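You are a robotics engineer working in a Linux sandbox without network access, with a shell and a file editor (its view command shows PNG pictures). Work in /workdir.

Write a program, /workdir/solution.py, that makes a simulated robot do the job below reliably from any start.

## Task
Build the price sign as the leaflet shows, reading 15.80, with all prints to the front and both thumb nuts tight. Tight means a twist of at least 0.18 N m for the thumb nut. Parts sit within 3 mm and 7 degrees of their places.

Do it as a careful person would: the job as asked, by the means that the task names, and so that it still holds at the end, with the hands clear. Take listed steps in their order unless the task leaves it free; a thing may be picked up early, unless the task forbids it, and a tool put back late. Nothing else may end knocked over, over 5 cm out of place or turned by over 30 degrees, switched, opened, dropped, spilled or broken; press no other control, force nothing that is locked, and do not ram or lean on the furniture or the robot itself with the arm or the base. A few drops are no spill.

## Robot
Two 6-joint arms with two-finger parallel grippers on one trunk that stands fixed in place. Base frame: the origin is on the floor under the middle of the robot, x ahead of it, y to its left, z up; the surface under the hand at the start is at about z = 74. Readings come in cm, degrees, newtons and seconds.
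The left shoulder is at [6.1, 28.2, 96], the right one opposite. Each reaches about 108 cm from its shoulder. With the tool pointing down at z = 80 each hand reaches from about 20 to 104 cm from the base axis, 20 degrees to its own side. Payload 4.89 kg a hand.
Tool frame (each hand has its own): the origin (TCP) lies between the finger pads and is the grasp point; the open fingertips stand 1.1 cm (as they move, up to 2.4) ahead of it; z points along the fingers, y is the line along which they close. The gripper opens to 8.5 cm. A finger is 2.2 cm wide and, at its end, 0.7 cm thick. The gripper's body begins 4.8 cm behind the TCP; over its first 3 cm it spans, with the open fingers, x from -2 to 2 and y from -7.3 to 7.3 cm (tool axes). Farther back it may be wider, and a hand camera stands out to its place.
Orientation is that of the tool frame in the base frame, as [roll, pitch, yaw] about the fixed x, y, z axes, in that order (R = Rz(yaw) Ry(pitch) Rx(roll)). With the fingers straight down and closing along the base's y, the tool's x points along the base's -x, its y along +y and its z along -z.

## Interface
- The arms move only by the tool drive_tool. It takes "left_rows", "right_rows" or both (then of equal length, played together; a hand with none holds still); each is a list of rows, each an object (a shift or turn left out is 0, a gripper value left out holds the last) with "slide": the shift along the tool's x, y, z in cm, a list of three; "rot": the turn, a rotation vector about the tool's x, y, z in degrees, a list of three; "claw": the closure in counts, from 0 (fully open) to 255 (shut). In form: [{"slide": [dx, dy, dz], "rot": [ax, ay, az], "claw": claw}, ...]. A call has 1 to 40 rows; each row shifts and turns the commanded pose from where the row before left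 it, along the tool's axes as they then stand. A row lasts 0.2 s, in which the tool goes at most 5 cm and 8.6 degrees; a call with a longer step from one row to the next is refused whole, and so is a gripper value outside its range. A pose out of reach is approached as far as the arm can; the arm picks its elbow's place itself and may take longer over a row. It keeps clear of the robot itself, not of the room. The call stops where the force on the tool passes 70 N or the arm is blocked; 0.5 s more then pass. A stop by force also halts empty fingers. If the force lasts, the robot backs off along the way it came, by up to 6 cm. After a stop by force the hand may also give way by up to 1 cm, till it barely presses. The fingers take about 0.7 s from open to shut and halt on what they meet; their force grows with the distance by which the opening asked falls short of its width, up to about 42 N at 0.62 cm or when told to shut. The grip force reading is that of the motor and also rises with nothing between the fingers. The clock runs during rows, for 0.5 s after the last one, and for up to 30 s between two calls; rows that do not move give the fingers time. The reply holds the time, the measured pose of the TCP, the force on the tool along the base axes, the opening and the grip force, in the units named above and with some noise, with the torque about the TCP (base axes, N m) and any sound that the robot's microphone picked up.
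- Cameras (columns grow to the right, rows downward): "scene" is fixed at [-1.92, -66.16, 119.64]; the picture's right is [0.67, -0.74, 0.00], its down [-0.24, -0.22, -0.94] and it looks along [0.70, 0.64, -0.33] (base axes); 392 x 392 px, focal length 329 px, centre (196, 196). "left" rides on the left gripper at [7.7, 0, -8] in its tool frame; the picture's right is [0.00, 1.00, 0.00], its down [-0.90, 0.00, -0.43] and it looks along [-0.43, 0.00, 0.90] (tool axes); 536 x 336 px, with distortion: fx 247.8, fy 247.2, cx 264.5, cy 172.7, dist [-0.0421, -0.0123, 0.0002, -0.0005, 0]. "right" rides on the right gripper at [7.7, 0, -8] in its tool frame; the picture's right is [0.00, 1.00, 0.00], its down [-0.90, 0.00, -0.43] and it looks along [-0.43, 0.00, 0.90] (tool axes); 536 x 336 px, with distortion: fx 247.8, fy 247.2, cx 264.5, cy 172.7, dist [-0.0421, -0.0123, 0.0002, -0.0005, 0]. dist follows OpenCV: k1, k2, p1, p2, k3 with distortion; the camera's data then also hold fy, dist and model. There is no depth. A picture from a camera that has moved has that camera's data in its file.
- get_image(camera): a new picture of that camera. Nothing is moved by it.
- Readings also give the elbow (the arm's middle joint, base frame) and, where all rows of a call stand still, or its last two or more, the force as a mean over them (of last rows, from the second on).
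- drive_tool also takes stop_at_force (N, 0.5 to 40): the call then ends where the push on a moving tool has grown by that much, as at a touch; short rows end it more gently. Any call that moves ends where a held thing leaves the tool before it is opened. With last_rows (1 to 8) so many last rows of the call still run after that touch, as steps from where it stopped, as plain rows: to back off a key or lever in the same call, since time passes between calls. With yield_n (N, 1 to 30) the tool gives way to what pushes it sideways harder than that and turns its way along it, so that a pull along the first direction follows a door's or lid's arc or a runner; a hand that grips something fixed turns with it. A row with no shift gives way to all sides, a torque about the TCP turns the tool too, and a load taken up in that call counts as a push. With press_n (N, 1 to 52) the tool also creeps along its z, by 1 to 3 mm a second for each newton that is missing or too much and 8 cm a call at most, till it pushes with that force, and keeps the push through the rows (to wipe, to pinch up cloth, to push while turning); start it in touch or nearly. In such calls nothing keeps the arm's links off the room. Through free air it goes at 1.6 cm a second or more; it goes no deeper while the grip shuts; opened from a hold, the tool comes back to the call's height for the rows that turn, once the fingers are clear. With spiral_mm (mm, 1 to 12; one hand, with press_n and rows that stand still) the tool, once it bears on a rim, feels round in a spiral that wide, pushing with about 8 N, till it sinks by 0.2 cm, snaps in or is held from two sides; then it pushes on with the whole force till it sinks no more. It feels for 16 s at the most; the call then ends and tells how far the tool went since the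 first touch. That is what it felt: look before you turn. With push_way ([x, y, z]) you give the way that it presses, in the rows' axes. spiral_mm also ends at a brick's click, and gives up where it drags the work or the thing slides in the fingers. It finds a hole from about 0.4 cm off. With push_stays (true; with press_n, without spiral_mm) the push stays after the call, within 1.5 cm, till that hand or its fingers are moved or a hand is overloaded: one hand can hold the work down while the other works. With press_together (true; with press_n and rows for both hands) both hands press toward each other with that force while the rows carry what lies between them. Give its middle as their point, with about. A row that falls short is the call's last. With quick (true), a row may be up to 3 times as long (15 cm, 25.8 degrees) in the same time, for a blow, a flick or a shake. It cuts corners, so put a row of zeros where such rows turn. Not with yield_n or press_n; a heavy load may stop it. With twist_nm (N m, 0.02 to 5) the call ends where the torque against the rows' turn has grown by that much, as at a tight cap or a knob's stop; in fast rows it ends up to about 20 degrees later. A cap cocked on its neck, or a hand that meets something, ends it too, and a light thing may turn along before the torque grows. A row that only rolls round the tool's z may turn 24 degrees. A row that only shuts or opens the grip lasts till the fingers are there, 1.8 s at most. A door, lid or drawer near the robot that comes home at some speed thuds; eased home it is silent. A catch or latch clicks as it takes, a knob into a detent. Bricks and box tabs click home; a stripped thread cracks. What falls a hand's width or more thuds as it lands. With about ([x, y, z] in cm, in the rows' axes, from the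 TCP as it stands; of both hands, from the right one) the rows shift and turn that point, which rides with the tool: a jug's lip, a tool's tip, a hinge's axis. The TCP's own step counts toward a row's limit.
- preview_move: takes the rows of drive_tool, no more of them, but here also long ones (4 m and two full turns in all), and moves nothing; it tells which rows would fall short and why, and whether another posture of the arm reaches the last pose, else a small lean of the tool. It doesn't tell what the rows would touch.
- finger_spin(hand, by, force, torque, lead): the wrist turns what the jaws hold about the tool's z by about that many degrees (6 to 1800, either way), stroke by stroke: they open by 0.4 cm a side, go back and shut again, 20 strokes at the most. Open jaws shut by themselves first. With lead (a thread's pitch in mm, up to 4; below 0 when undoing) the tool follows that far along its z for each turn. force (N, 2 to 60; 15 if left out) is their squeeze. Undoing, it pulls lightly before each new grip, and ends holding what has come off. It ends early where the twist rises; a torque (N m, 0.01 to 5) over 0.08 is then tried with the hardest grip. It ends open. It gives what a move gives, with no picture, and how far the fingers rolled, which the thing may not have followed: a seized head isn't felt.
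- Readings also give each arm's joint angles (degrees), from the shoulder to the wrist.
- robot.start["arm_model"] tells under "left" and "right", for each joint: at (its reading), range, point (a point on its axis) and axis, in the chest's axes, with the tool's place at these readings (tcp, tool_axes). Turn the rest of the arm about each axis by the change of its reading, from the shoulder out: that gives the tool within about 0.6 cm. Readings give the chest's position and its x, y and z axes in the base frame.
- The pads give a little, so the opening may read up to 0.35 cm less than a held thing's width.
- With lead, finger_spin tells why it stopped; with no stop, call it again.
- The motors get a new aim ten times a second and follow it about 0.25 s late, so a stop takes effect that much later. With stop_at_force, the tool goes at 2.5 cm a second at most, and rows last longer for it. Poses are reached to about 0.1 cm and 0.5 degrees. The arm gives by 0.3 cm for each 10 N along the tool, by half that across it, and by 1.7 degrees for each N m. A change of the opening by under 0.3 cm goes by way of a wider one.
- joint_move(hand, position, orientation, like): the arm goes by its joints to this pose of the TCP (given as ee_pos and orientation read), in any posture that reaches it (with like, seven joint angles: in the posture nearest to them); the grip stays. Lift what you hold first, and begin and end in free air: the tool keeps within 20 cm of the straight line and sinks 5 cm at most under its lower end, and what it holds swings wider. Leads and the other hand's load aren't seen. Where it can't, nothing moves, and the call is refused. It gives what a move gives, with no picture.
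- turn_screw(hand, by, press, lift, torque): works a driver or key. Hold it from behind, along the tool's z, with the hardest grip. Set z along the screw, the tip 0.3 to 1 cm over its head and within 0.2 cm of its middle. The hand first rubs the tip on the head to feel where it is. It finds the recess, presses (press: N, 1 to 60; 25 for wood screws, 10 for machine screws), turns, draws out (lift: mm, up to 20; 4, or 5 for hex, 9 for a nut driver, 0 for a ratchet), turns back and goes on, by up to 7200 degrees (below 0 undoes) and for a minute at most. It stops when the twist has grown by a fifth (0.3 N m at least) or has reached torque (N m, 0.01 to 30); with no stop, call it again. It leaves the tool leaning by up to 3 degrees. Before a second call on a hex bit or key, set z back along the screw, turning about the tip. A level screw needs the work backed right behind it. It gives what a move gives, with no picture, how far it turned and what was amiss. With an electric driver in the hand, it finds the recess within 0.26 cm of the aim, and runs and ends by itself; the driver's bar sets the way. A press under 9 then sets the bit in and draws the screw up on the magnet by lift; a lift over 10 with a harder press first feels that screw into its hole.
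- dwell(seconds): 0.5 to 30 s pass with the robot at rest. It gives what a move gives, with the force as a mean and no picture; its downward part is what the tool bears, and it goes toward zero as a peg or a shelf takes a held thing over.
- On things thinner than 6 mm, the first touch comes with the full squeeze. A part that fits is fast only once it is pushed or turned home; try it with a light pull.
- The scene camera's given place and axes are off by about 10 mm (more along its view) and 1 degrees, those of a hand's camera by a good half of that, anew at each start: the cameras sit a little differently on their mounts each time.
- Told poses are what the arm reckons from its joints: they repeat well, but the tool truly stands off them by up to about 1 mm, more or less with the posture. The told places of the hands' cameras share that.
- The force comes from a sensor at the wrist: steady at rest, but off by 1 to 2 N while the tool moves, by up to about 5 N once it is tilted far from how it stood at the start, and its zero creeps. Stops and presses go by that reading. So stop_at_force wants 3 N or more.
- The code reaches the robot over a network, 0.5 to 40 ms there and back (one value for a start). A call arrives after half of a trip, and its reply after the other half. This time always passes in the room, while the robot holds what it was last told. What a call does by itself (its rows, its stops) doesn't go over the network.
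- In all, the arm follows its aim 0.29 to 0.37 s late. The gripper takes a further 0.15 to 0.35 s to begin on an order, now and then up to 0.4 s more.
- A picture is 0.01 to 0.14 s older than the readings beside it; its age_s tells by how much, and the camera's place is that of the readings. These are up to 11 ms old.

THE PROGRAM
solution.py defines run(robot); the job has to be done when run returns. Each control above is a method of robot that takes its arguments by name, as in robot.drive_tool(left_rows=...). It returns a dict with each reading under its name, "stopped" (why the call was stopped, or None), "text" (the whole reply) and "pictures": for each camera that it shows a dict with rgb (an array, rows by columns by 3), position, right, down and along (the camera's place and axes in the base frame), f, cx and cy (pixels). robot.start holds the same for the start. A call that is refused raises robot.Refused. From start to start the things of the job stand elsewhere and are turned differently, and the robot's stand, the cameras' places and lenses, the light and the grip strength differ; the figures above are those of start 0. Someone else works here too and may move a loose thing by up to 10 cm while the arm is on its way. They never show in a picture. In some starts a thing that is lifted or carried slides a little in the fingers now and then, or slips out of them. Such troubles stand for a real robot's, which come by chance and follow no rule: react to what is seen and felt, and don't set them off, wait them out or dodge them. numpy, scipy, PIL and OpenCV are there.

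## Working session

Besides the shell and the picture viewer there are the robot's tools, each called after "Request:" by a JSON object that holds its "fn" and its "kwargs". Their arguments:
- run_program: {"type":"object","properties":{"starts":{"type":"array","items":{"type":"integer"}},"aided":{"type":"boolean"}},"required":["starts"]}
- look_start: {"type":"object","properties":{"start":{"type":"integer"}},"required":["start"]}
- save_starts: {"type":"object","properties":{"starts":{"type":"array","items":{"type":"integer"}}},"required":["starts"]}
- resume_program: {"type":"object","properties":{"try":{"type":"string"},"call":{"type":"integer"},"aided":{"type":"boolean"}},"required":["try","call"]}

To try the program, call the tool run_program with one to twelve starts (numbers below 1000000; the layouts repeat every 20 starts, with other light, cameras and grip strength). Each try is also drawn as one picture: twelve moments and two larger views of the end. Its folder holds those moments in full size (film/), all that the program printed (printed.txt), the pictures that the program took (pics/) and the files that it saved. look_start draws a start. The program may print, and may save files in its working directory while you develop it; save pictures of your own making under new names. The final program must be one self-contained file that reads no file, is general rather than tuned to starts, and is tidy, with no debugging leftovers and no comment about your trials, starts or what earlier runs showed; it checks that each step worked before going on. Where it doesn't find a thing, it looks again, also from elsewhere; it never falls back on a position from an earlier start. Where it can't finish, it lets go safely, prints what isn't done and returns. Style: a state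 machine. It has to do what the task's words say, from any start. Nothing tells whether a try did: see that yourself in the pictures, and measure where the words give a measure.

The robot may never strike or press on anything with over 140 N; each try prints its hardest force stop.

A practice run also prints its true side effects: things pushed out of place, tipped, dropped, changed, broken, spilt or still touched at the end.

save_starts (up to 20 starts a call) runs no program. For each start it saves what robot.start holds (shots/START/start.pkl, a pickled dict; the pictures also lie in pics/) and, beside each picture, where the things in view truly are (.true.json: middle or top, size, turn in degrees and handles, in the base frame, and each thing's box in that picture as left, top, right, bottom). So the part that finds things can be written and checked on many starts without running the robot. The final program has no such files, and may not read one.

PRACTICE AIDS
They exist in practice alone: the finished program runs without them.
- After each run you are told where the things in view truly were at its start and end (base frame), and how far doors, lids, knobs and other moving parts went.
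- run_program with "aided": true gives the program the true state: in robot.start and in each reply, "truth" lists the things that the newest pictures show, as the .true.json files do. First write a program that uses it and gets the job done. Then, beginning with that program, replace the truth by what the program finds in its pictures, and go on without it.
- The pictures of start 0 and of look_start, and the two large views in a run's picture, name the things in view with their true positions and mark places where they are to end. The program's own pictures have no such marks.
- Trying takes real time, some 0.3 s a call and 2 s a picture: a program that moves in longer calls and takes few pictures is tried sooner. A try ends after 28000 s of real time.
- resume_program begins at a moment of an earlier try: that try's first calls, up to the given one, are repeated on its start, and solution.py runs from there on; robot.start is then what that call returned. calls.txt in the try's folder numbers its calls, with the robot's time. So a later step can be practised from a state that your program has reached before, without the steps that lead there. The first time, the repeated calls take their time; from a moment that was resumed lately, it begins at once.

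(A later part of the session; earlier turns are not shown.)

View /workdir/v/a.png

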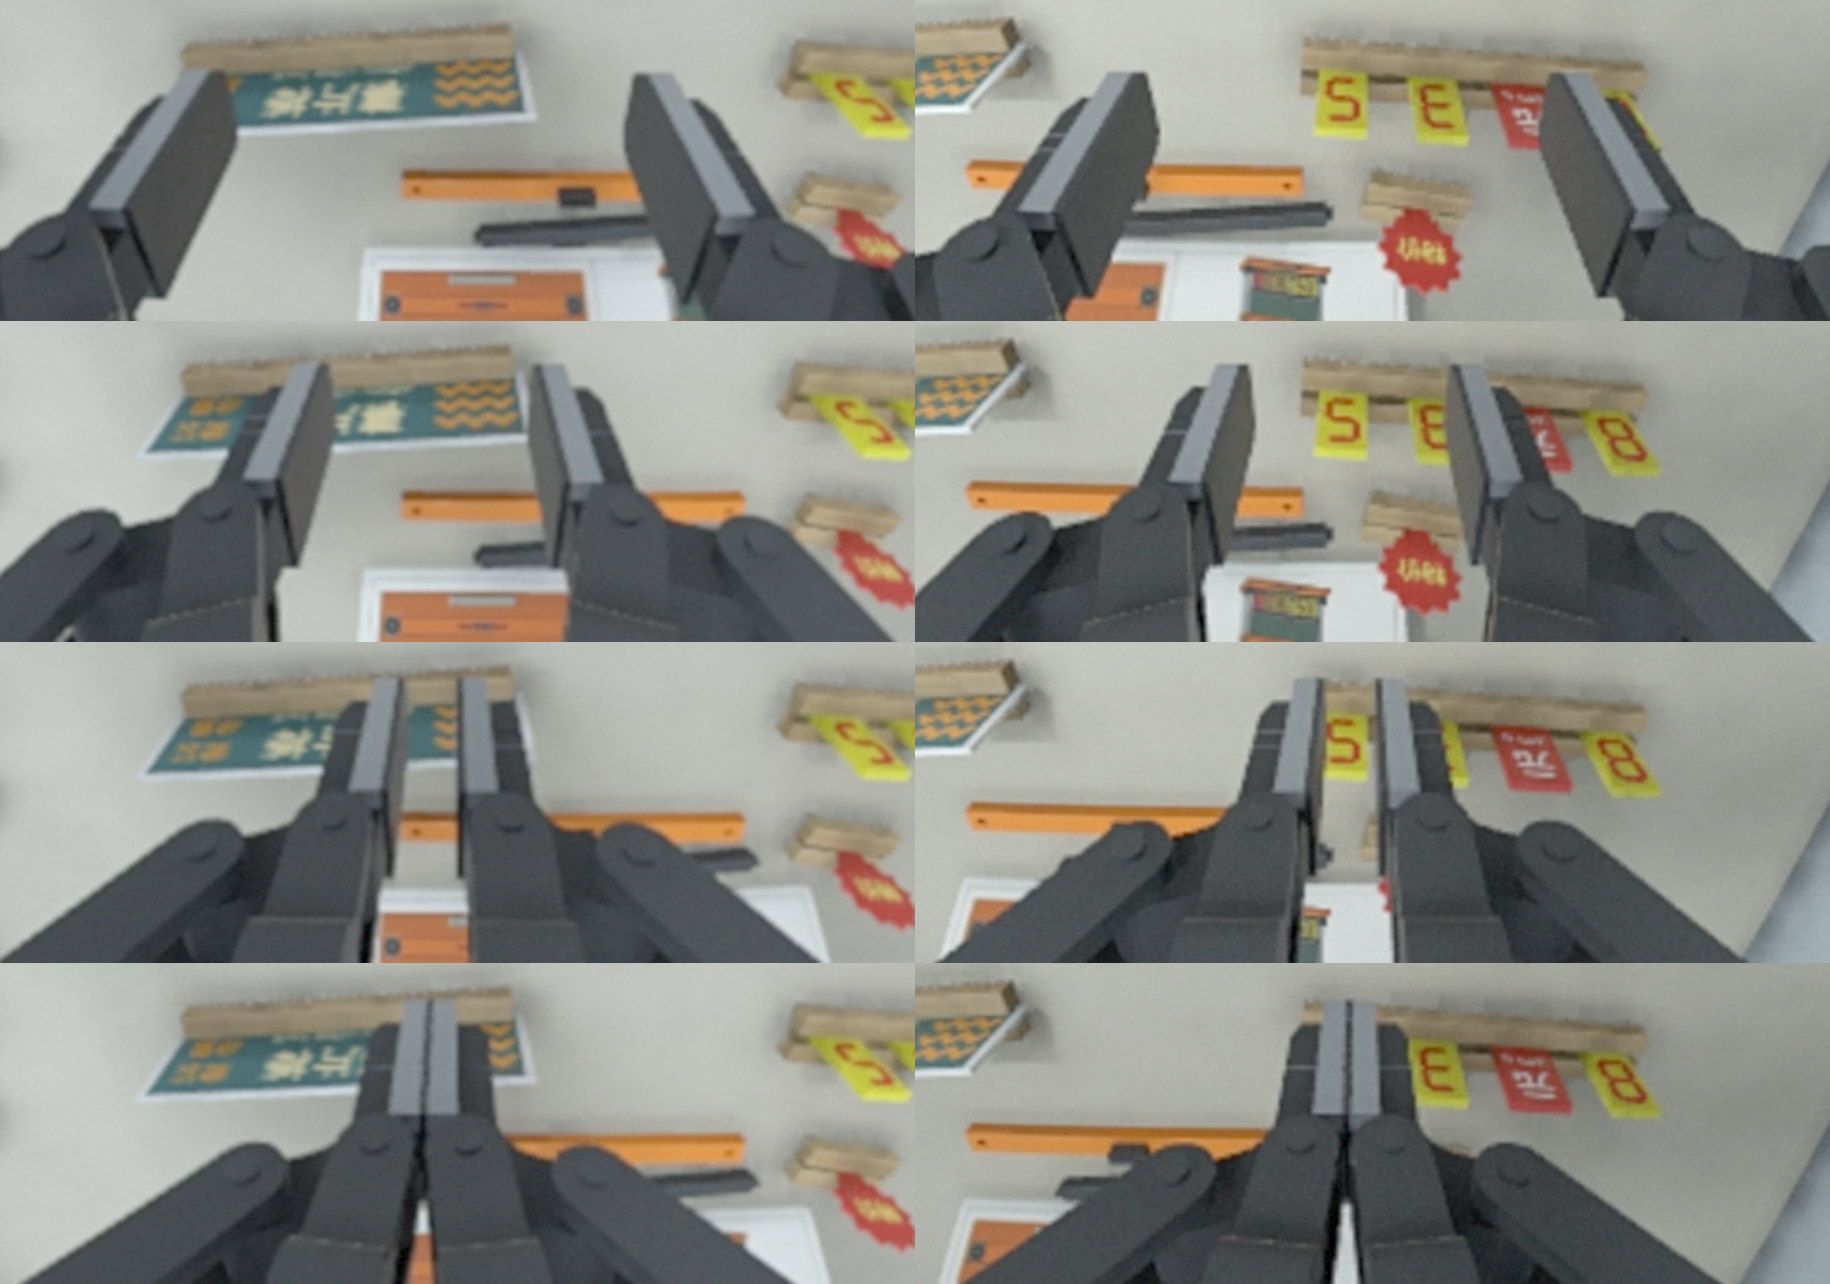

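```bash
cd /workdir; mkdir -p src; cat > src/a_geom.py <<'E'
import numpy as np
import cv2
from scipy.spatial.transform import Rotation


# ---------------------------------------------------------------- frames (cm, degrees)

def frame(pos=(0, 0, 0), rot=None):
    T = np.eye(4)
    T[:3, 3] = pos
    if rot is not None:
        T[:3, :3] = rot
    return T


def shift(x=0.0, y=0.0, z=0.0):
    return frame((x, y, z))


def turn(axis, deg):
    return frame(rot=Rotation.from_euler(axis, deg, degrees=True).as_matrix())


def planar(x, y, z, yaw):
    return shift(x, y, z) @ turn('z', yaw)


def inv(T):
    R = T[:3, :3].T
    return frame(-R @ T[:3, 3], R)


def apply(T, points):
    return np.asarray(points, float) @ T[:3, :3].T + T[:3, 3]


def step_frame(v):
    """The frame for a six-vector: shift, then rotation vector in radians."""
    return frame(v[:3], Rotation.from_rotvec(v[3:]).as_matrix())


def frame_step(T):
    return np.r_[T[:3, 3], Rotation.from_matrix(T[:3, :3]).as_rotvec()]


def yaw_of(T):
    return float(np.degrees(np.arctan2(T[1, 0], T[0, 0])))


def tilt_of(T):
    return float(np.degrees(np.arccos(np.clip(T[2, 2], -1, 1))))


def wrap(deg, period=360.0):
    return (deg + period / 2) % period - period / 2


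def gap(A, B):
    """Distance and angle between two frames."""
    v = frame_step(inv(A) @ B)
    return float(np.linalg.norm(v[:3])), float(np.degrees(np.linalg.norm(v[3:])))


def spread(x, y, z, rx, ry, rz):
    return np.r_[x, y, z, np.radians([rx, ry, rz])]


DOWN = frame(rot=np.diag([-1.0, 1.0, -1.0]))
E
cat > src/b_vision.py <<'E'


# ---------------------------------------------------------------- shapes and pictures

COLOURS = {
    'table': (150, 143, 130), 'orange': (205, 100, 25), 'black': (52, 54, 58),
    'yellow': (175, 165, 30), 'red': (170, 30, 30), 'white': (195, 195, 195),
    'wood': (145, 115, 72), 'teal': (25, 70, 70), 'steel': (175, 180, 192),
    'pad': (100, 102, 110), 'rubber': (42, 40, 38), 'hole': (20, 14, 10), 'unknown': (0, 0, 0),
}
MATERIALS = list(COLOURS)
PALETTE = np.array([COLOURS[m] for m in MATERIALS], float)
TABLE, UNKNOWN = MATERIALS.index('table'), MATERIALS.index('unknown')


class Solid:
    """A box, or a cylinder about its z, in the frame of a part."""

    def __init__(self, material, pose, half, is_round=False):
        self.material, self.pose = MATERIALS.index(material), pose
        self.half, self.is_round = np.asarray(half, float), is_round


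def box(material, xs, ys, zs, pose=np.eye(4)):
    ends = np.sort(np.array([xs, ys, zs], float), axis=1)
    return Solid(material, pose @ frame(ends.mean(1)), (ends[:, 1] - ends[:, 0]) / 2)


def rod(material, x, y, radius, zs):
    return Solid(material, shift(x, y, np.mean(zs)), (radius, radius, abs(zs[1] - zs[0]) / 2), True)


def both(size, middle=0.0):
    return middle - size / 2, middle + size / 2


def outline(solid, eye, spacing):
    """Points along the edges of a solid, and their directions, in the solid's own frame."""
    h, points, ways = solid.half, [], []

    def along(length):
        n = max(1, int(2 * length / spacing))
        return ((np.arange(n) + 0.5) / n * 2 - 1) * length

    if solid.is_round:
        n = max(12, int(2 * np.pi * h[0] / spacing))
        a = np.arange(n) * 2 * np.pi / n
        for z in (-h[2], h[2]):
            points.append(np.c_[h[0] * np.cos(a), h[0] * np.sin(a), np.full(n, z)])
            ways.append(np.c_[-np.sin(a), np.cos(a), np.zeros(n)])
        reach = np.hypot(eye[0], eye[1])
        if reach > h[0] and h[2] > 0.1:
            for side in (-1, 1):
                b = np.arctan2(eye[1], eye[0]) + side * np.arccos(h[0] / reach)
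                z = along(h[2])
                points.append(np.c_[np.tile([h[0] * np.cos(b), h[0] * np.sin(b)], (len(z), 1)), z])
                ways.append(np.tile([0.0, 0.0, 1.0], (len(z), 1)))
    else:
        for k in range(3):
            i, j = (k + 1) % 3, (k + 2) % 3
            t = along(h[k])
            for si in (-1, 1):
                for sj in (-1, 1):
                    if h[k] > 0.08 and (si * eye[i] > h[i] or sj * eye[j] > h[j]):
                        p = np.empty((len(t), 3))
                        p[:, k], p[:, i], p[:, j] = t, si * h[i], sj * h[j]
                        points.append(p)
                        ways.append(np.tile(np.eye(3)[k], (len(t), 1)))
    if not points:
        return np.empty((0, 3)), np.empty((0, 3))
    return np.vstack(points), np.vstack(ways)


def cast(eye, rays, placed):
    """For each ray the depth, material and face normal of the first of the (pose, solid) pairs met."""
    depth = np.full(len(rays), np.inf)
    material = np.full(len(rays), TABLE)
    normal = np.tile([0.0, 0.0, 1.0], (len(rays), 1))
    lengths = (rays ** 2).sum(1)
    for pose, solid in placed:
        T, h = pose @ solid.pose, solid.half
        to = T[:3, 3] - eye
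        near = np.flatnonzero(to @ to - (rays @ to) ** 2 / lengths <= h @ h)
        if not len(near):
            continue
        o, d = -to @ T[:3, :3], rays[near] @ T[:3, :3]
        d[np.abs(d) < 1e-9] = 1e-9
        enter, leave = (-np.sign(d) * h - o) / d, (np.sign(d) * h - o) / d
        if solid.is_round:
            a, b = (d[:, :2] ** 2).sum(1), d[:, :2] @ o[:2]
            disc = b * b - a * (o[:2] @ o[:2] - h[0] ** 2)
            root = np.sqrt(np.maximum(disc, 0))
            enter[:, 0] = enter[:, 1] = np.where(disc > 0, (-b - root) / a, np.inf)
            leave[:, 0] = leave[:, 1] = (-b + root) / a
        t, axis = enter.max(1), enter.argmax(1)
        hit = (t < leave.min(1)) & (t > 0) & (t < depth[near])
        axis, rows = axis[hit], near[hit]
        depth[rows], material[rows] = t[hit], solid.material
        normal[rows] = -np.sign(d[hit, axis])[:, None] * T[:3, :3].T[axis]
    return depth, material, normal


class Camera:
    """The lens of a hand camera, and its mount as far as it is known."""

    def __init__(self, picture, mount):
        self.focal = np.array([picture['f'], picture.get('fy', picture['f'])], float)
        self.centre = np.array([picture['cx'], picture['cy']], float) - 0.5
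        self.dist = np.array(picture.get('dist', np.zeros(5)), float)
        self.size = np.array(picture['rgb'].shape[1::-1])
        self.mount = mount

    def bend(self, p):
        k1, k2, p1, p2, k3 = self.dist
        x, y = p[..., 0], p[..., 1]
        r2 = np.minimum(x * x + y * y, 2.5)
        gain = 1 + r2 * (k1 + r2 * (k2 + r2 * k3))
        return np.stack([x * gain + 2 * p1 * x * y + p2 * (r2 + 2 * x * x),
                         y * gain + p1 * (r2 + 2 * y * y) + 2 * p2 * x * y], -1)

    def pixels(self, points):
        z = np.maximum(points[..., 2:], 1e-3)
        return np.clip(self.bend(points[..., :2] / z), -50, 50) * self.focal + self.centre

    def rays(self, pixels):
        seen = (np.asarray(pixels, float) - self.centre) / self.focal
        p = seen.copy()
        for _ in range(8):
            p += seen - self.bend(p)
        return np.concatenate([p, np.ones_like(p[..., :1])], -1)

    def inside(self, pixels, margin=0.0):
        return ((pixels >= margin) & (pixels <= self.size - 1 - margin)).all(-1)


class View:
    """One picture with the pose of the tool that took it and what that tool hides."""

    def __init__(self, camera, rgb, tool, fingers):
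        self.camera, self.tool, self.fingers = camera, tool, fingers
        self.rgb = np.asarray(rgb, np.float32)
        self.slip = np.eye(4)

    @property
    def pose(self):
        return self.tool @ self.slip @ self.camera.mount

    def pixels(self, points):
        return self.camera.pixels(apply(inv(self.pose), points))

    def rays(self, pixels):
        return self.camera.rays(pixels) @ self.pose[:3, :3].T

    def on_level(self, pixels, z):
        eye, rays = self.pose[:3, 3], self.rays(pixels)
        return eye + rays * ((z - eye[2]) / np.minimum(rays[..., 2:], -1e-3))

    def sample(self, pixels, image=None):
        image = self.rgb if image is None else image
        flat = np.asarray(pixels, np.float32).reshape(-1, 2)
        grid = np.zeros((len(flat) // 1024 + 1, 1024, 2), np.float32)
        grid.reshape(-1, 2)[:len(flat)] = flat
        out = cv2.remap(image, grid, None, cv2.INTER_LINEAR, borderMode=cv2.BORDER_REPLICATE)
        return out.reshape((-1,) + image.shape[2:])[:len(flat)].reshape(np.shape(pixels)[:-1] + image.shape[2:])
E
cat > src/c_fit.py <<'E'


# ---------------------------------------------------------------- fitting shapes to edges

class Body:
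    """A rigid thing: its solids and its pose, in the room or (when held) in the tool."""

    def __init__(self, solids, pose, held=False):
        self.solids, self.pose, self.held = solids, pose, held

    def place(self, view):
        return view.tool @ view.slip @ self.pose if self.held else self.pose


class Edges:
    """The edges that a body should show in a view, and where the picture has them."""

    def __init__(self, view, body, others, spacing=4.0, clear=2.2):
        self.view, self.body = view, body
        pose, eye = body.place(view), view.pose[:3, 3]
        points, ways, owner = [np.empty((0, 3))], [np.empty((0, 3))], [np.empty(0, int)]
        for k, solid in enumerate(body.solids):
            if solid.material != UNKNOWN:
                local = apply(inv(pose @ solid.pose), eye)
                p, w = outline(solid, local, spacing * np.linalg.norm(local) / view.camera.focal[0])
                points.append(apply(solid.pose, p))
                ways.append(w @ solid.pose[:3, :3].T)
                owner.append(np.full(len(p), k))
        self.points, self.ways, self.owner = np.vstack(points), np.vstack(ways), np.concatenate(owner)
        self.contrast = np.zeros((len(self.points), 3))
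        self.sides = np.zeros((len(self.points), 2), int)
        at, across = self.project()
        depth = apply(inv(view.pose) @ pose, self.points)[:, 2]
        keep = view.camera.inside(at, 4) & (depth > 2)
        self.select(keep)
        at, across, depth = at[keep], across[keep], depth[keep]
        placed = [(b.place(view), s) for b in [body] + list(others) for s in b.solids]
        placed += [(view.tool @ view.slip, s) for s in view.fingers]
        probes = at[:, None] + across[:, None] * np.array([-clear, -0.1, 0.1, clear])[:, None]
        far, material, normal = cast(eye, view.rays(probes.reshape(-1, 2)), placed)
        far, material, normal = far.reshape(-1, 4), material.reshape(-1, 4), normal.reshape(-1, 4, 3)
        self.sides = material[:, 1:3]
        self.contrast = edge_contrast(material[:, 1], normal[:, 1], material[:, 2], normal[:, 2])
        plain = [(material[:, i] == material[:, j]) & ((normal[:, i] * normal[:, j]).sum(1) > 0.9)
                 for i, j in ((0, 1), (2, 3))]
        visible = np.abs(far[:, 1:3].min(1) - depth) < 0.1
        self.select(plain[0] & plain[1] & visible & (material != UNKNOWN).all(1) & self.contrast.any(1))
        self.found = np.zeros((len(self.points), 2))
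        self.across = np.zeros((len(self.points), 2))
        self.strength = np.zeros(len(self.points))

    def select(self, keep):
        for name in ('points', 'ways', 'owner', 'contrast', 'sides'):
            setattr(self, name, getattr(self, name)[keep])

    def project(self):
        T = inv(self.view.pose) @ self.body.place(self.view)
        at = self.view.camera.pixels(apply(T, self.points))
        way = self.view.camera.pixels(apply(T, self.points + 0.01 * self.ways)) - at
        way /= np.linalg.norm(way, axis=1, keepdims=True) + 1e-12
        return at, np.c_[-way[:, 1], way[:, 0]]

    def search(self, reach):
        """Look across each edge, reach pixels either way, for the step in colour."""
        if not len(self.points):
            return
        at, self.across = self.project()
        way = np.c_[self.across[:, 1], -self.across[:, 0]]
        t = np.arange(-reach - 1.5, reach + 1.6, 0.5)
        line = at[:, None] + t[:, None] * self.across[:, None]
        rgb = sum(self.view.sample(line + s * way[:, None]) for s in (-1.2, 0.0, 1.2)) / 3
        level = np.einsum('ntc,nc->nt', rgb, self.contrast)
        slope = level[:, 4:] + level[:, 3:-1] - level[:, 1:-3] - level[:, :-4]
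        t = t[2:-2]
        peaks = (slope[:, 1:-1] >= slope[:, :-2]) & (slope[:, 1:-1] > slope[:, 2:])
        score = np.where(peaks, slope[:, 1:-1], 0) / (1 + (t[1:-1] / reach) ** 2)
        k, n = score.argmax(1) + 1, np.arange(len(at))
        a, b, c = slope[n, k - 1], slope[n, k], slope[n, k + 1]
        offset = t[k] + 0.25 * np.clip((a - c) / np.minimum(a - 2 * b + c, -1e-6), -1, 1)
        self.found = at + offset[:, None] * self.across
        self.strength = np.where(score.max(1) > 0, np.clip((b - 6) / 24, 0, 1), 0)

    def misses(self):
        T = inv(self.view.pose) @ self.body.place(self.view)
        return ((self.view.camera.pixels(apply(T, self.points)) - self.found) * self.across).sum(1)

    def slopes(self, G):
        """How the misses change as the edges take a step in the frame G (given in the camera's frame)."""
        X = apply(inv(self.view.pose) @ self.body.place(self.view), self.points)
        camera = self.view.camera
        g = np.stack([((camera.pixels(X + 1e-3 * e) - camera.pixels(X)) * self.across).sum(1) * 1e3
                      for e in np.eye(3)], 1) @ G[:3, :3]
        return np.c_[g, np.cross(apply(inv(G), X), g)]


def edge_contrast(first, first_normal, second, second_normal):
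    """The unit colour direction that rises from the first face to the second (zero: no useful edge)."""
    def colour(material, normal):
        return PALETTE[material] * np.where(normal[:, 2:] > 0.7, 1.0, 0.65)

    a, b = colour(first, first_normal), colour(second, second_normal)
    step = b - a
    ground = PALETTE[TABLE] / np.linalg.norm(PALETTE[TABLE])
    hue = step - (step @ ground)[:, None] * ground
    shadow_proof = ((first == TABLE) | (second == TABLE)) & (np.linalg.norm(hue, axis=1) > 22)
    step = np.where(shadow_proof[:, None], hue, step)
    size = np.linalg.norm(step, axis=1, keepdims=True)
    return np.where(size > 22, step / np.maximum(size, 1e-6), 0.0)


class Fit:
    """Least squares on edges. free maps each body to the spread allowed about its present pose;
    mount and slip do the same for the cameras' mounts and for the told pose of each view."""

    def __init__(self, views, free, others=(), mount=None, slip=None, reaches=(6, 3, 2), spacing=4.0):
        self.unknowns = [(body, 'pose', s) for body, s in free.items()]
        if mount is not None:
            self.unknowns += [(c, 'mount', mount) for c in {id(v.camera): v.camera for v in views}.values()]
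        if slip is not None:
            self.unknowns += [(v, 'slip', slip) for v in views]
        self.priors = [getattr(thing, name) for thing, name, _ in self.unknowns]
        self.edges, self.covariance = [], None
        for reach in reaches:
            self.edges = [Edges(v, b, [o for o in list(free) + list(others) if o is not b], spacing)
                          for v in views for b in free]
            for e in self.edges:
                e.search(reach)
            for scale in (0.6, 0.35, 0.25):
                self.improve(max(0.35, reach * scale))

    def improve(self, scale):
        n = 6 * len(self.unknowns)
        H, g = np.zeros((n, n)), np.zeros(n)
        for k, (thing, name, allowed) in enumerate(self.unknowns):
            rows = np.arange(6 * k, 6 * k + 6)
            H[rows, rows] = 1 / allowed ** 2
            g[rows] = frame_step(inv(self.priors[k]) @ getattr(thing, name)) / allowed ** 2
        for e in self.edges:
            if not len(e.points):
                continue
            miss, J = e.misses(), np.zeros((len(e.points), n))
            for k, (thing, _, _) in enumerate(self.unknowns):
                if thing is e.body:
                    J[:, 6 * k:6 * k + 6] = e.slopes(inv(e.view.pose) @ e.body.place(e.view))
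                elif thing is e.view.camera:
                    J[:, 6 * k:6 * k + 6] = -e.slopes(np.eye(4))
                elif thing is e.view and not e.body.held:
                    J[:, 6 * k:6 * k + 6] = -e.slopes(inv(e.view.camera.mount))
            weight = e.strength / (1 + (miss / scale) ** 2) ** 2 / 0.6 ** 2
            H += J.T @ (J * weight[:, None])
            g += J.T @ (miss * weight)
        self.covariance = np.linalg.inv(H)
        step = -self.covariance @ g
        for k, (thing, name, _) in enumerate(self.unknowns):
            setattr(thing, name, getattr(thing, name) @ step_frame(step[6 * k:6 * k + 6]))

    def support(self, body, view=None):
        """How many of the body's edge points are confirmed, and what share of the expected ones that is."""
        good = [(np.abs(e.misses()) < 0.8) & (e.strength > 0.15) for e in self.edges
                if e.body is body and view in (None, e.view)]
        good = np.concatenate(good)
        return int(good.sum()), float(good.mean()) if len(good) else 0.0

    def doubt(self, body):
        k = [thing for thing, _, _ in self.unknowns].index(body)
        return np.sqrt(np.diag(self.covariance)[6 * k:6 * k + 6])
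E
cat > tools/dev.py <<'E'
import pickle,sys,glob,os,time
import numpy as np,cv2
np.set_printoptions(precision=3,suppress=True,linewidth=200)
for f in sorted(glob.glob('/workdir/src/[a-w]_*.py')): exec(compile(open(f).read(),f,'exec'))
_a=np.radians(25.45)
NOM=frame((7.7,0,-8),np.array([[0,1,0],[-np.cos(_a),0,-np.sin(_a)],[-np.sin(_a),0,np.cos(_a)]]).T)
def campose(p):
    return frame(p['position'],Rotation.from_matrix(np.column_stack([p['right'],p['down'],p['along']])).as_matrix())
def toolpose(r,h): return frame(r[h+'_ee_pos'],Rotation.from_euler('xyz',r[h+'_orientation'],degrees=True).as_matrix())
def crude_fingers(o):
    return [box('unknown',(-1.6,1.8),(s*(o/2-0.4),s*(o/2+1.9)),(-4,2.9-1.2*(o/8.5)**2)) for s in(-1,1)]+[box('unknown',(-2.2,2.2),(s*(o/2-0.4),s*7.6),(-8,-0.6-1.2*(o/8.5)**2)) for s in(-1,1)]
def load(run,src='cam',fingers=None):
    L=pickle.load(open(f'/workdir/runs/{run}/log.pkl','rb')); cams={};V={}
    for name,h,r,p in L:
        if h=='scene': continue
        cams.setdefault(h,Camera(p,NOM.copy()))
        T=campose(p)@inv(NOM) if src=='cam' or h+'_ee_pos' not in r else toolpose(r,h)
        V[name]=View(cams[h],p['rgb'],T,(fingers or crude_fingers)(r.get(h+'_opening',8.5))); V[name].reading=r; V[name].hand=h
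    return cams,V
def draw(view,edges,s=3,crop=None,gamma=0.8):
    im=cv2.resize((255*(view.rgb[...,::-1]/255)**gamma).astype(np.uint8),None,fx=s,fy=s,interpolation=cv2.INTER_CUBIC)
    for e in edges:
        if e.view is not view or not len(e.points): continue
        at,_=e.project(); m=e.misses()
        for p,mm,st in zip(at,m,e.strength):
            c=(0,255,0) if abs(mm)<0.4 and st>.15 else (255,255,0) if abs(mm)<0.8 and st>.15 else (255,0,255) if st>.15 else (255,0,0)
            cv2.circle(im,tuple(np.round(((p+0.5)*s-0.5)*8).astype(int)),8,c,-1,cv2.LINE_AA,3)
    if crop is not None: x0,y0,x1,y1=crop; im=im[y0*s:y1*s,x0*s:x1*s]
    return im
def rectify(view,T,xs,ys,res=40):
    x=np.arange(xs[0],xs[1],1/res);y=np.arange(ys[1],ys[0],-1/res)
    P=np.stack([*np.meshgrid(x,y),np.zeros((len(y),len(x)))],-1)
    return view.sample(view.pixels(apply(T,P)))
def tile_imgs(ims,cols):
    h=max(i.shape[0] for i in ims); w=max(i.shape[1] for i in ims); rows=(len(ims)+cols-1)//cols
    M=np.zeros((rows*h,cols*w,3),np.uint8)
    for k,i in enumerate(ims):
        r,c=divmod(k,cols); M[r*h:r*h+i.shape[0],c*w:c*w+i.shape[1]]=i
    return M
def geofit(edges,make,p0,free,sig=None):
    """refine named geometry params together with nothing else (poses fixed)"""
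    from scipy.optimize import least_squares
    S0=make(p0); loc=[]
    for e in edges:
        l=np.zeros_like(e.points)
        for k in np.unique(e.owner): m=e.owner==k; l[m]=apply(inv(S0[k].pose),e.points[m])/S0[k].half
        loc.append(l)
    def setp(x):
        p={**p0,**dict(zip(free,x))}; S=make(p)
        for e,l in zip(edges,loc):
            for k in np.unique(e.owner): m=e.owner==k; e.points[m]=apply(S[k].pose,l[m]*S[k].half)
        return p
    x0=np.array([p0[k] for k in free])
    def res(x):
        setp(x); return np.concatenate([e.misses()*np.sqrt(e.strength) for e in edges if len(e.points)]+[(x-x0)*3])
    r=least_squares(res,x0,loss='cauchy',f_scale=0.4,diff_step=1e-4,max_nfev=15)
    return setp(r.x)
E
cat > tools/t1.py <<'E'
exec(open('/workdir/tools/dev.py').read())
def make(p):
    S=[box('orange',both(p['L']),both(p['W']),(0,p['H'])),box('white',both(p['ll']),both(p['lw'],p['ly']),(p['H'],p['H']+0.02))]
    for s in(-1,1): S.append(box('black',both(p['so'],s*p['sx']),both(p['so']),(p['H'],p['sh'])))
    S.append(box('black',both(23.6),both(p['pw']),(p['H'],p['ph'])))
    return S
p=dict(L=30.4,W=9,H=1.2,ll=10,lw=1.4,ly=-3.4,so=3,sx=13.4,sh=4.4,pw=1.6,ph=2.4)
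for src in('cam','tool'):
    cams,V=load('004_start12',src)
    for h in('right','left'):
        views=[v for n,v in V.items() if n.startswith(h+'_b')]
        base=Body(make(p),planar(48.4,0.6,74,-85))
        t=time.time()
        for it in range(3):
            F=Fit(views,{base:spread(2,2,2,1,1,5)},mount=spread(1,1,1,2,2,2),reaches=(16,10,6,3) if it==0 else (3,2),spacing=6)
            p=geofit(F.edges,make,p,['W','H','ll','lw','ly','so','sx','sh','pw','ph']); base.solids=make(p)
        m=np.concatenate([e.misses()[e.strength>.3] for e in F.edges])
        print(src,h,time.time()-t,F.support(base),'mad',np.median(np.abs(m)),'base',base.pose[:3,3],yaw_of(base.pose),tilt_of(base.pose),'mount',cams[h].mount[:3,3],np.degrees(frame_step(inv(NOM)@cams[h].mount)[3:]))
        print({k:round(float(v),3) for k,v in p.items()})
        if src=='cam' and h=='right': cv2.imwrite('v/a.png',tile_imgs([draw(views[i],F.edges,2) for i in (1,2,7,11)],2))
E
python3 tools/t1.py
```

```text
cam right 1.3357880115509033 (4223, 0.8892398399663087) mad 0.26826910466723053 base [48.401  0.619 74.35 ] -85.36140742418219 0.5449386315520391 mount [ 7.885  0.453 -8.208] [-0.134 -0.12  -0.46 ]
{'L': 30.4, 'W': 8.943, 'H': 1.286, 'll': 10.16, 'lw': 1.268, 'ly': -3.435, 'so': 2.888, 'sx': 13.416, 'sh': 4.108, 'pw': 1.492, 'ph': 2.432}
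cam left 1.0959975719451904 (4267, 0.8919314381270903) mad 0.2491081498952573 base [48.428  0.715 74.193] -85.50087034715375 0.6379521405518364 mount [ 8.056  0.21  -8.342] [-0.595  0.639 -0.017]
{'L': 30.4, 'W': 8.936, 'H': 1.29, 'll': 10.124, 'lw': 1.244, 'ly': -3.426, 'so': 2.895, 'sx': 13.393, 'sh': 4.106, 'pw': 1.489, 'ph': 2.466}
tool right 1.1059610843658447 (4212, 0.8910514068119315) mad 0.2518640165353168 base [48.391  0.668 74.23 ] -85.39937325726383 0.6021547046618431 mount [ 7.813  0.417 -8.169] [-0.057 -0.037 -0.435]
{'L': 30.4, 'W': 8.927, 'H': 1.293, 'll': 10.121, 'lw': 1.268, 'ly': -3.426, 'so': 2.887, 'sx': 13.391, 'sh': 4.11, 'pw': 1.493, 'ph': 2.429}
tool left 1.049168586730957 (4304, 0.9015500628403854) mad 0.23623307786851383 base [48.39   0.618 74.292] -85.45362929101334 0.570344183694187 mount [ 8.038  0.175 -8.33 ] [-0.62   0.739 -0.064]
{'L': 30.4, 'W': 8.935, 'H': 1.278, 'll': 10.115, 'lw': 1.244, 'ly': -3.428, 'so': 2.894, 'sx': 13.382, 'sh': 4.104, 'pw': 1.49, 'ph': 2.465}
```

View /workdir/v/a.png

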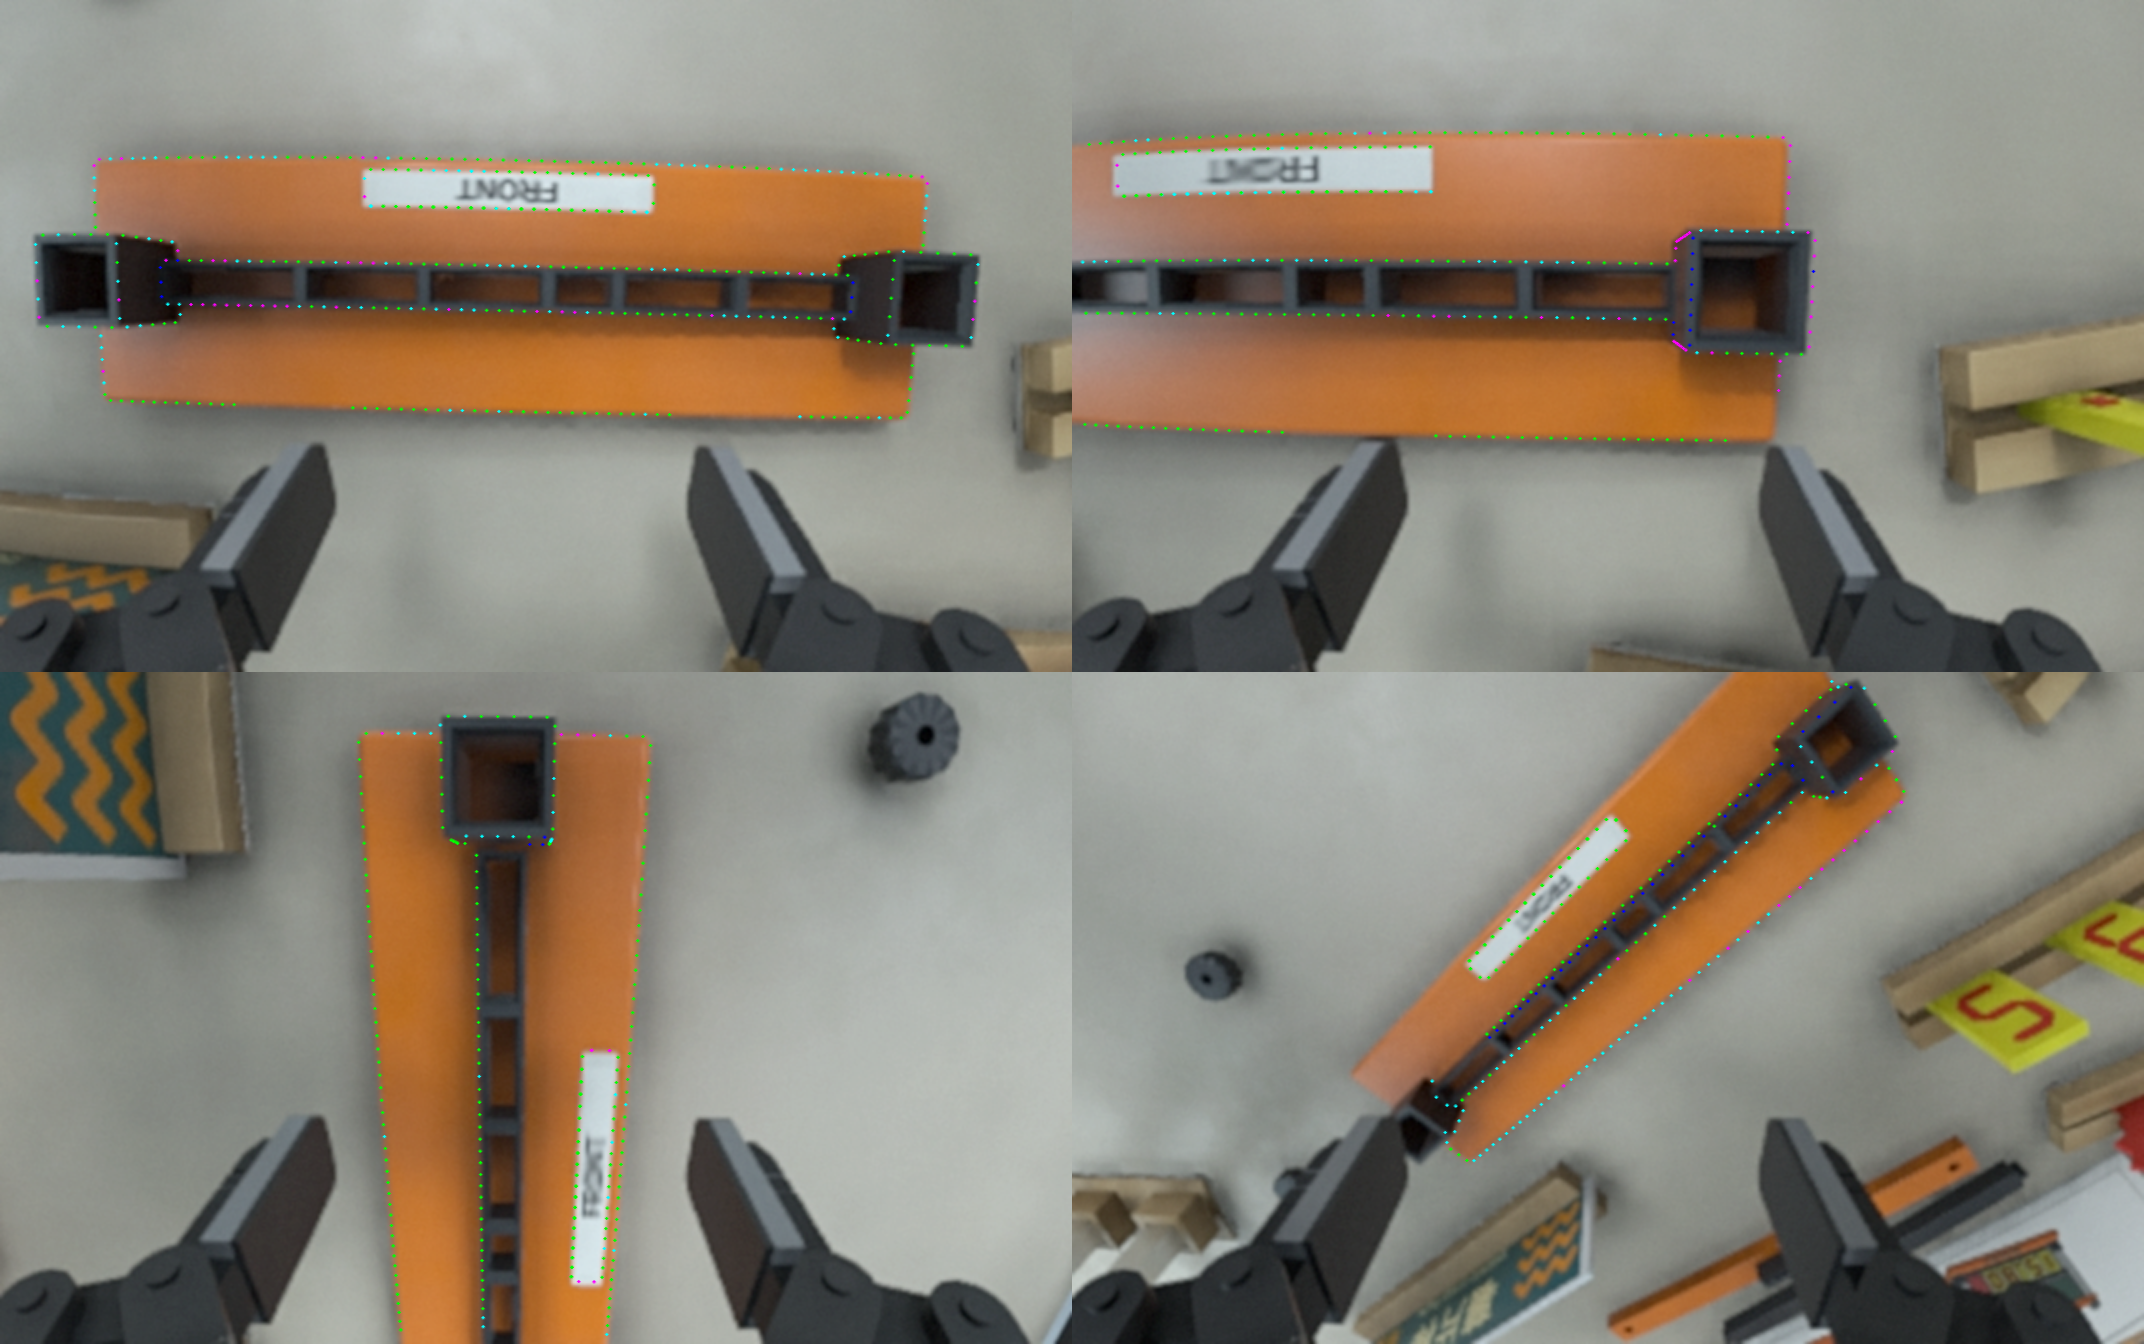

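```bash
cd /workdir; cat >> tools/dev.py <<'E'
def bundle(F,makers,p0,free,sig=0.3,lens=None,iters=4):
    """joint refinement of the Fit's unknowns and geometry params. makers: {body: fn(p)->solids}"""
    edges=[e for e in F.edges if len(e.points)]
    loc={}
    for e in edges:
        if e.body in makers:
            S0=e.body.solids; l=np.zeros_like(e.points)
            for k in np.unique(e.owner): m=e.owner==k; l[m]=apply(inv(S0[k].pose),e.points[m])/S0[k].half
            loc[id(e)]=l
    def setp(p):
        for b,mk in makers.items(): b.solids=mk(p)
        for e in edges:
            if id(e) in loc:
                S=e.body.solids
                for k in np.unique(e.owner): m=e.owner==k; e.points[m]=apply(S[k].pose,loc[id(e)][m]*S[k].half)
        for c,(f0,c0) in (lens or {}).items():
            c.focal=f0*(1+p['df']/100); c.centre=c0+np.array([p['dcx'],p['dcy']])*10
    p=dict(p0); n=6*len(F.unknowns); st=np.concatenate([e.strength for e in edges])
    for it in range(iters):
        setp(p); r=np.concatenate([e.misses() for e in edges]); J=np.zeros((len(r),n+len(free))); o=0
        for e in edges:
            sl=slice(o,o+len(e.points)); o+=len(e.points)
            for k,(thing,_,_) in enumerate(F.unknowns):
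                if thing is e.body: J[sl,6*k:6*k+6]=e.slopes(inv(e.view.pose)@e.body.place(e.view))
                elif thing is e.view.camera: J[sl,6*k:6*k+6]=-e.slopes(np.eye(4))
                elif thing is e.view and not e.body.held: J[sl,6*k:6*k+6]=-e.slopes(inv(e.view.camera.mount))
        for j,name in enumerate(free):
            setp({**p,name:p[name]+1e-3}); J[:,n+j]=(np.concatenate([e.misses() for e in edges])-r)*1e3
        w=st/(1+(r/0.6)**2)**2/0.36; H=J.T@(J*w[:,None]); g=J.T@(r*w)
        for k,(thing,name,al) in enumerate(F.unknowns):
            i=np.arange(6*k,6*k+6); H[i,i]+=1/al**2; g[i]+=frame_step(inv(F.priors[k])@getattr(thing,name))/al**2
        for j,name in enumerate(free): H[n+j,n+j]+=1/sig**2; g[n+j]+=(p[name]-p0[name])/sig**2
        d=-np.linalg.solve(H,g)
        for k,(thing,name,_) in enumerate(F.unknowns): setattr(thing,name,getattr(thing,name)@step_frame(d[6*k:6*k+6]))
        for j,name in enumerate(free): p[name]+=d[n+j]
    setp(p); return p
def mad(F): return round(float(np.median(np.abs(np.concatenate([e.misses()[e.strength>.3] for e in F.edges if len(e.points)])))),3)
def show(p): return {k:round(float(v),3) for k,v in p.items()}
def mnt(c): return np.r_[c.mount[:3,3],np.degrees(frame_step(inv(NOM)@c.mount)[3:])]
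E
cat > tools/t1.py <<'E'
exec(open('/workdir/tools/dev.py').read())
def make(p):
    S=[box('orange',both(p['L']),both(p['W'],p['oy']),(p['z0'],p['H'])),box('white',both(p['ll']),both(p['lw'],p['ly']),(p['H'],p['H']+p['lh']))]
    for s in(-1,1):
        o,i=p['so']/2,p['si']/2; c=s*p['sx']; z=(p['H'],p['sh'])
        S+=[box('black',(c-o,c+o),(t*i,t*o),z) for t in(-1,1)]+[box('black',(c+t*i,c+t*o),(-i,i),z) for t in(-1,1)]
    z=(p['H'],p['ph']); o,i=p['pw']/2,p['pi']/2
    S+=[box('black',(p['a0'],p['b6']),(t*i,t*o),z) for t in(-1,1)]
    S+=[box('black',(p[f'a{k}'],p[f'b{k}']),(-i,i),z) for k in range(7)]
    return S
p=dict(L=30.4,W=9,H=1.4,z0=0,oy=0,lh=0.02,ll=10,lw=1.3,ly=-3.45,so=2.9,si=2.2,sx=13.4,sh=4.4,pw=1.5,pi=1.0,ph=2.6,df=0,dcx=0,dcy=0)
for k,(a,b) in enumerate([(-11.7,-11.45),(-7.85,-7.4),(-3.85,-3.4),(-1.6,-1.2),(2.4,2.8),(6.4,6.8),(11.3,11.6)]): p[f'a{k}']=a;p[f'b{k}']=b
walls=[f'{c}{k}' for k in range(7) for c in 'ab']
for src in('cam','tool'):
  for slip in (None,spread(.05,.05,.05,.1,.1,.1)):
    cams,V=load('004_start12',src)
    views=[v for n,v in V.items() if '_b' in n]
    base=Body(make(p),planar(48.4,0.6,74,-85.4))
    lens={c:(c.focal.copy(),c.centre.copy()) for c in cams.values()}
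    F=Fit(views,{base:spread(2,2,.01,.01,.01,5)},mount=spread(1,1,1,2,2,2),reaches=(16,10,6,3),spacing=6)
    for it in range(3):
        F=Fit(views,{base:spread(2,2,.1,.1,.1,5)},mount=spread(1,1,1,2,2,2),slip=slip,reaches=(2.5,),spacing=5)
        p=bundle(F,{base:make},p,['L','W','H','oy','z0','lh','ll','lw','ly','so','si','sx','pw','pi','ph']+walls)
        for v in views: v.s=frame_step(v.slip); 
        if it<2:
            for v in views: v.slip=np.eye(4)
    print(src,slip is not None,F.support(base),'mad',mad(F),'base',base.pose[:3,3],yaw_of(base.pose),tilt_of(base.pose)); print([mnt(c) for c in cams.values()],'slip',np.std([v.s for v in views],0)*[1,1,1,57,57,57])
    print(show(p))
cv2.imwrite('v/a.png',tile_imgs([draw(views[i],F.edges,3,(0,60,536,250)) for i in (1,2,21)],1))
pickle.dump(p,open('v/basep.pkl','wb'))
E
python3 tools/t1.py
```

```text
cam False (10052, 0.7439313203078745) mad 0.347 base [48.436  0.694 73.956] -85.4259951130821 0.09553459046778702
[array([ 7.733,  0.425, -7.949,  0.033, -0.051, -0.399]), array([ 8.045,  0.198, -8.214, -0.636,  0.671, -0.052])] slip [0. 0. 0. 0. 0. 0.]
{'L': 30.214, 'W': 8.866, 'H': 1.54, 'z0': 0.309, 'oy': -0.027, 'lh': 0.088, 'll': 10.056, 'lw': 1.257, 'ly': -3.41, 'so': 2.857, 'si': 2.328, 'sx': 13.325, 'sh': 4.4, 'pw': 1.477, 'pi': 0.907, 'ph': 2.697, 'df': 0.0, 'dcx': 0.0, 'dcy': 0.0, 'a0': -11.58, 'b0': -11.57, 'a1': -7.681, 'b1': -7.531, 'a2': -3.928, 'b2': -3.476, 'a3': -1.655, 'b3': -1.172, 'a4': 2.449, 'b4': 2.954, 'a5': 6.478, 'b5': 6.677, 'a6': 11.384, 'b6': 11.695}
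cam True (10861, 0.8232395967558553) mad 0.198 base [48.459  0.665 73.968] -85.39458558751541 0.25940706472084296
[array([ 7.755,  0.508, -7.96 ,  0.001, -0.214, -0.453]), array([ 8.004,  0.191, -8.24 , -0.553,  0.645, -0.127])] slip [0.037 0.032 0.034 0.035 0.047 0.032]
{'L': 30.235, 'W': 8.882, 'H': 1.518, 'z0': 0.446, 'oy': -0.042, 'lh': 0.185, 'll': 10.059, 'lw': 1.255, 'ly': -3.408, 'so': 2.864, 'si': 2.349, 'sx': 13.31, 'sh': 4.4, 'pw': 1.473, 'pi': 0.917, 'ph': 2.766, 'df': 0.0, 'dcx': 0.0, 'dcy': 0.0, 'a0': -11.695, 'b0': -11.693, 'a1': -7.704, 'b1': -7.607, 'a2': -3.938, 'b2': -3.541, 'a3': -1.667, 'b3': -1.218, 'a4': 2.451, 'b4': 2.914, 'a5': 6.433, 'b5': 6.478, 'a6': 11.47, 'b6': 11.687}
tool False (10437, 0.7938693238001064) mad 0.277 base [48.422  0.637 73.95 ] -85.41789452980083 0.07802831374181284
[array([ 7.769,  0.431, -8.026, -0.062, -0.09 , -0.428]), array([ 7.957,  0.18 , -8.149, -0.532,  0.727, -0.084])] slip [0. 0. 0. 0. 0. 0.]
{'L': 30.25, 'W': 8.893, 'H': 1.498, 'z0': 0.419, 'oy': -0.033, 'lh': 0.197, 'll': 10.05, 'lw': 1.245, 'ly': -3.407, 'so': 2.864, 'si': 2.353, 'sx': 13.313, 'sh': 4.4, 'pw': 1.473, 'pi': 0.926, 'ph': 2.754, 'df': 0.0, 'dcx': 0.0, 'dcy': 0.0, 'a0': -11.89, 'b0': -11.722, 'a1': -7.759, 'b1': -7.654, 'a2': -3.989, 'b2': -3.553, 'a3': -1.678, 'b3': -1.243, 'a4': 2.47, 'b4': 2.906, 'a5': 6.456, 'b5': 6.496, 'a6': 11.483, 'b6': 11.707}
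tool True (10908, 0.8239915395074785) mad 0.199 base [48.43   0.643 73.971] -85.37820204126804 0.2257600851711568
[array([ 7.765,  0.455, -8.043, -0.043, -0.16 , -0.49 ]), array([ 7.976,  0.217, -8.146, -0.578,  0.664, -0.15 ])] slip [0.017 0.017 0.03  0.035 0.053 0.031]
{'L': 30.229, 'W': 8.881, 'H': 1.515, 'z0': 0.444, 'oy': -0.04, 'lh': 0.188, 'll': 10.054, 'lw': 1.253, 'ly': -3.406, 'so': 2.864, 'si': 2.348, 'sx': 13.304, 'sh': 4.4, 'pw': 1.473, 'pi': 0.929, 'ph': 2.768, 'df': 0.0, 'dcx': 0.0, 'dcy': 0.0, 'a0': -11.882, 'b0': -11.723, 'a1': -7.693, 'b1': -7.605, 'a2': -3.998, 'b2': -3.547, 'a3': -1.681, 'b3': -1.219, 'a4': 2.456, 'b4': 2.905, 'a5': 6.426, 'b5': 6.482, 'a6': 11.466, 'b6': 11.683}
```

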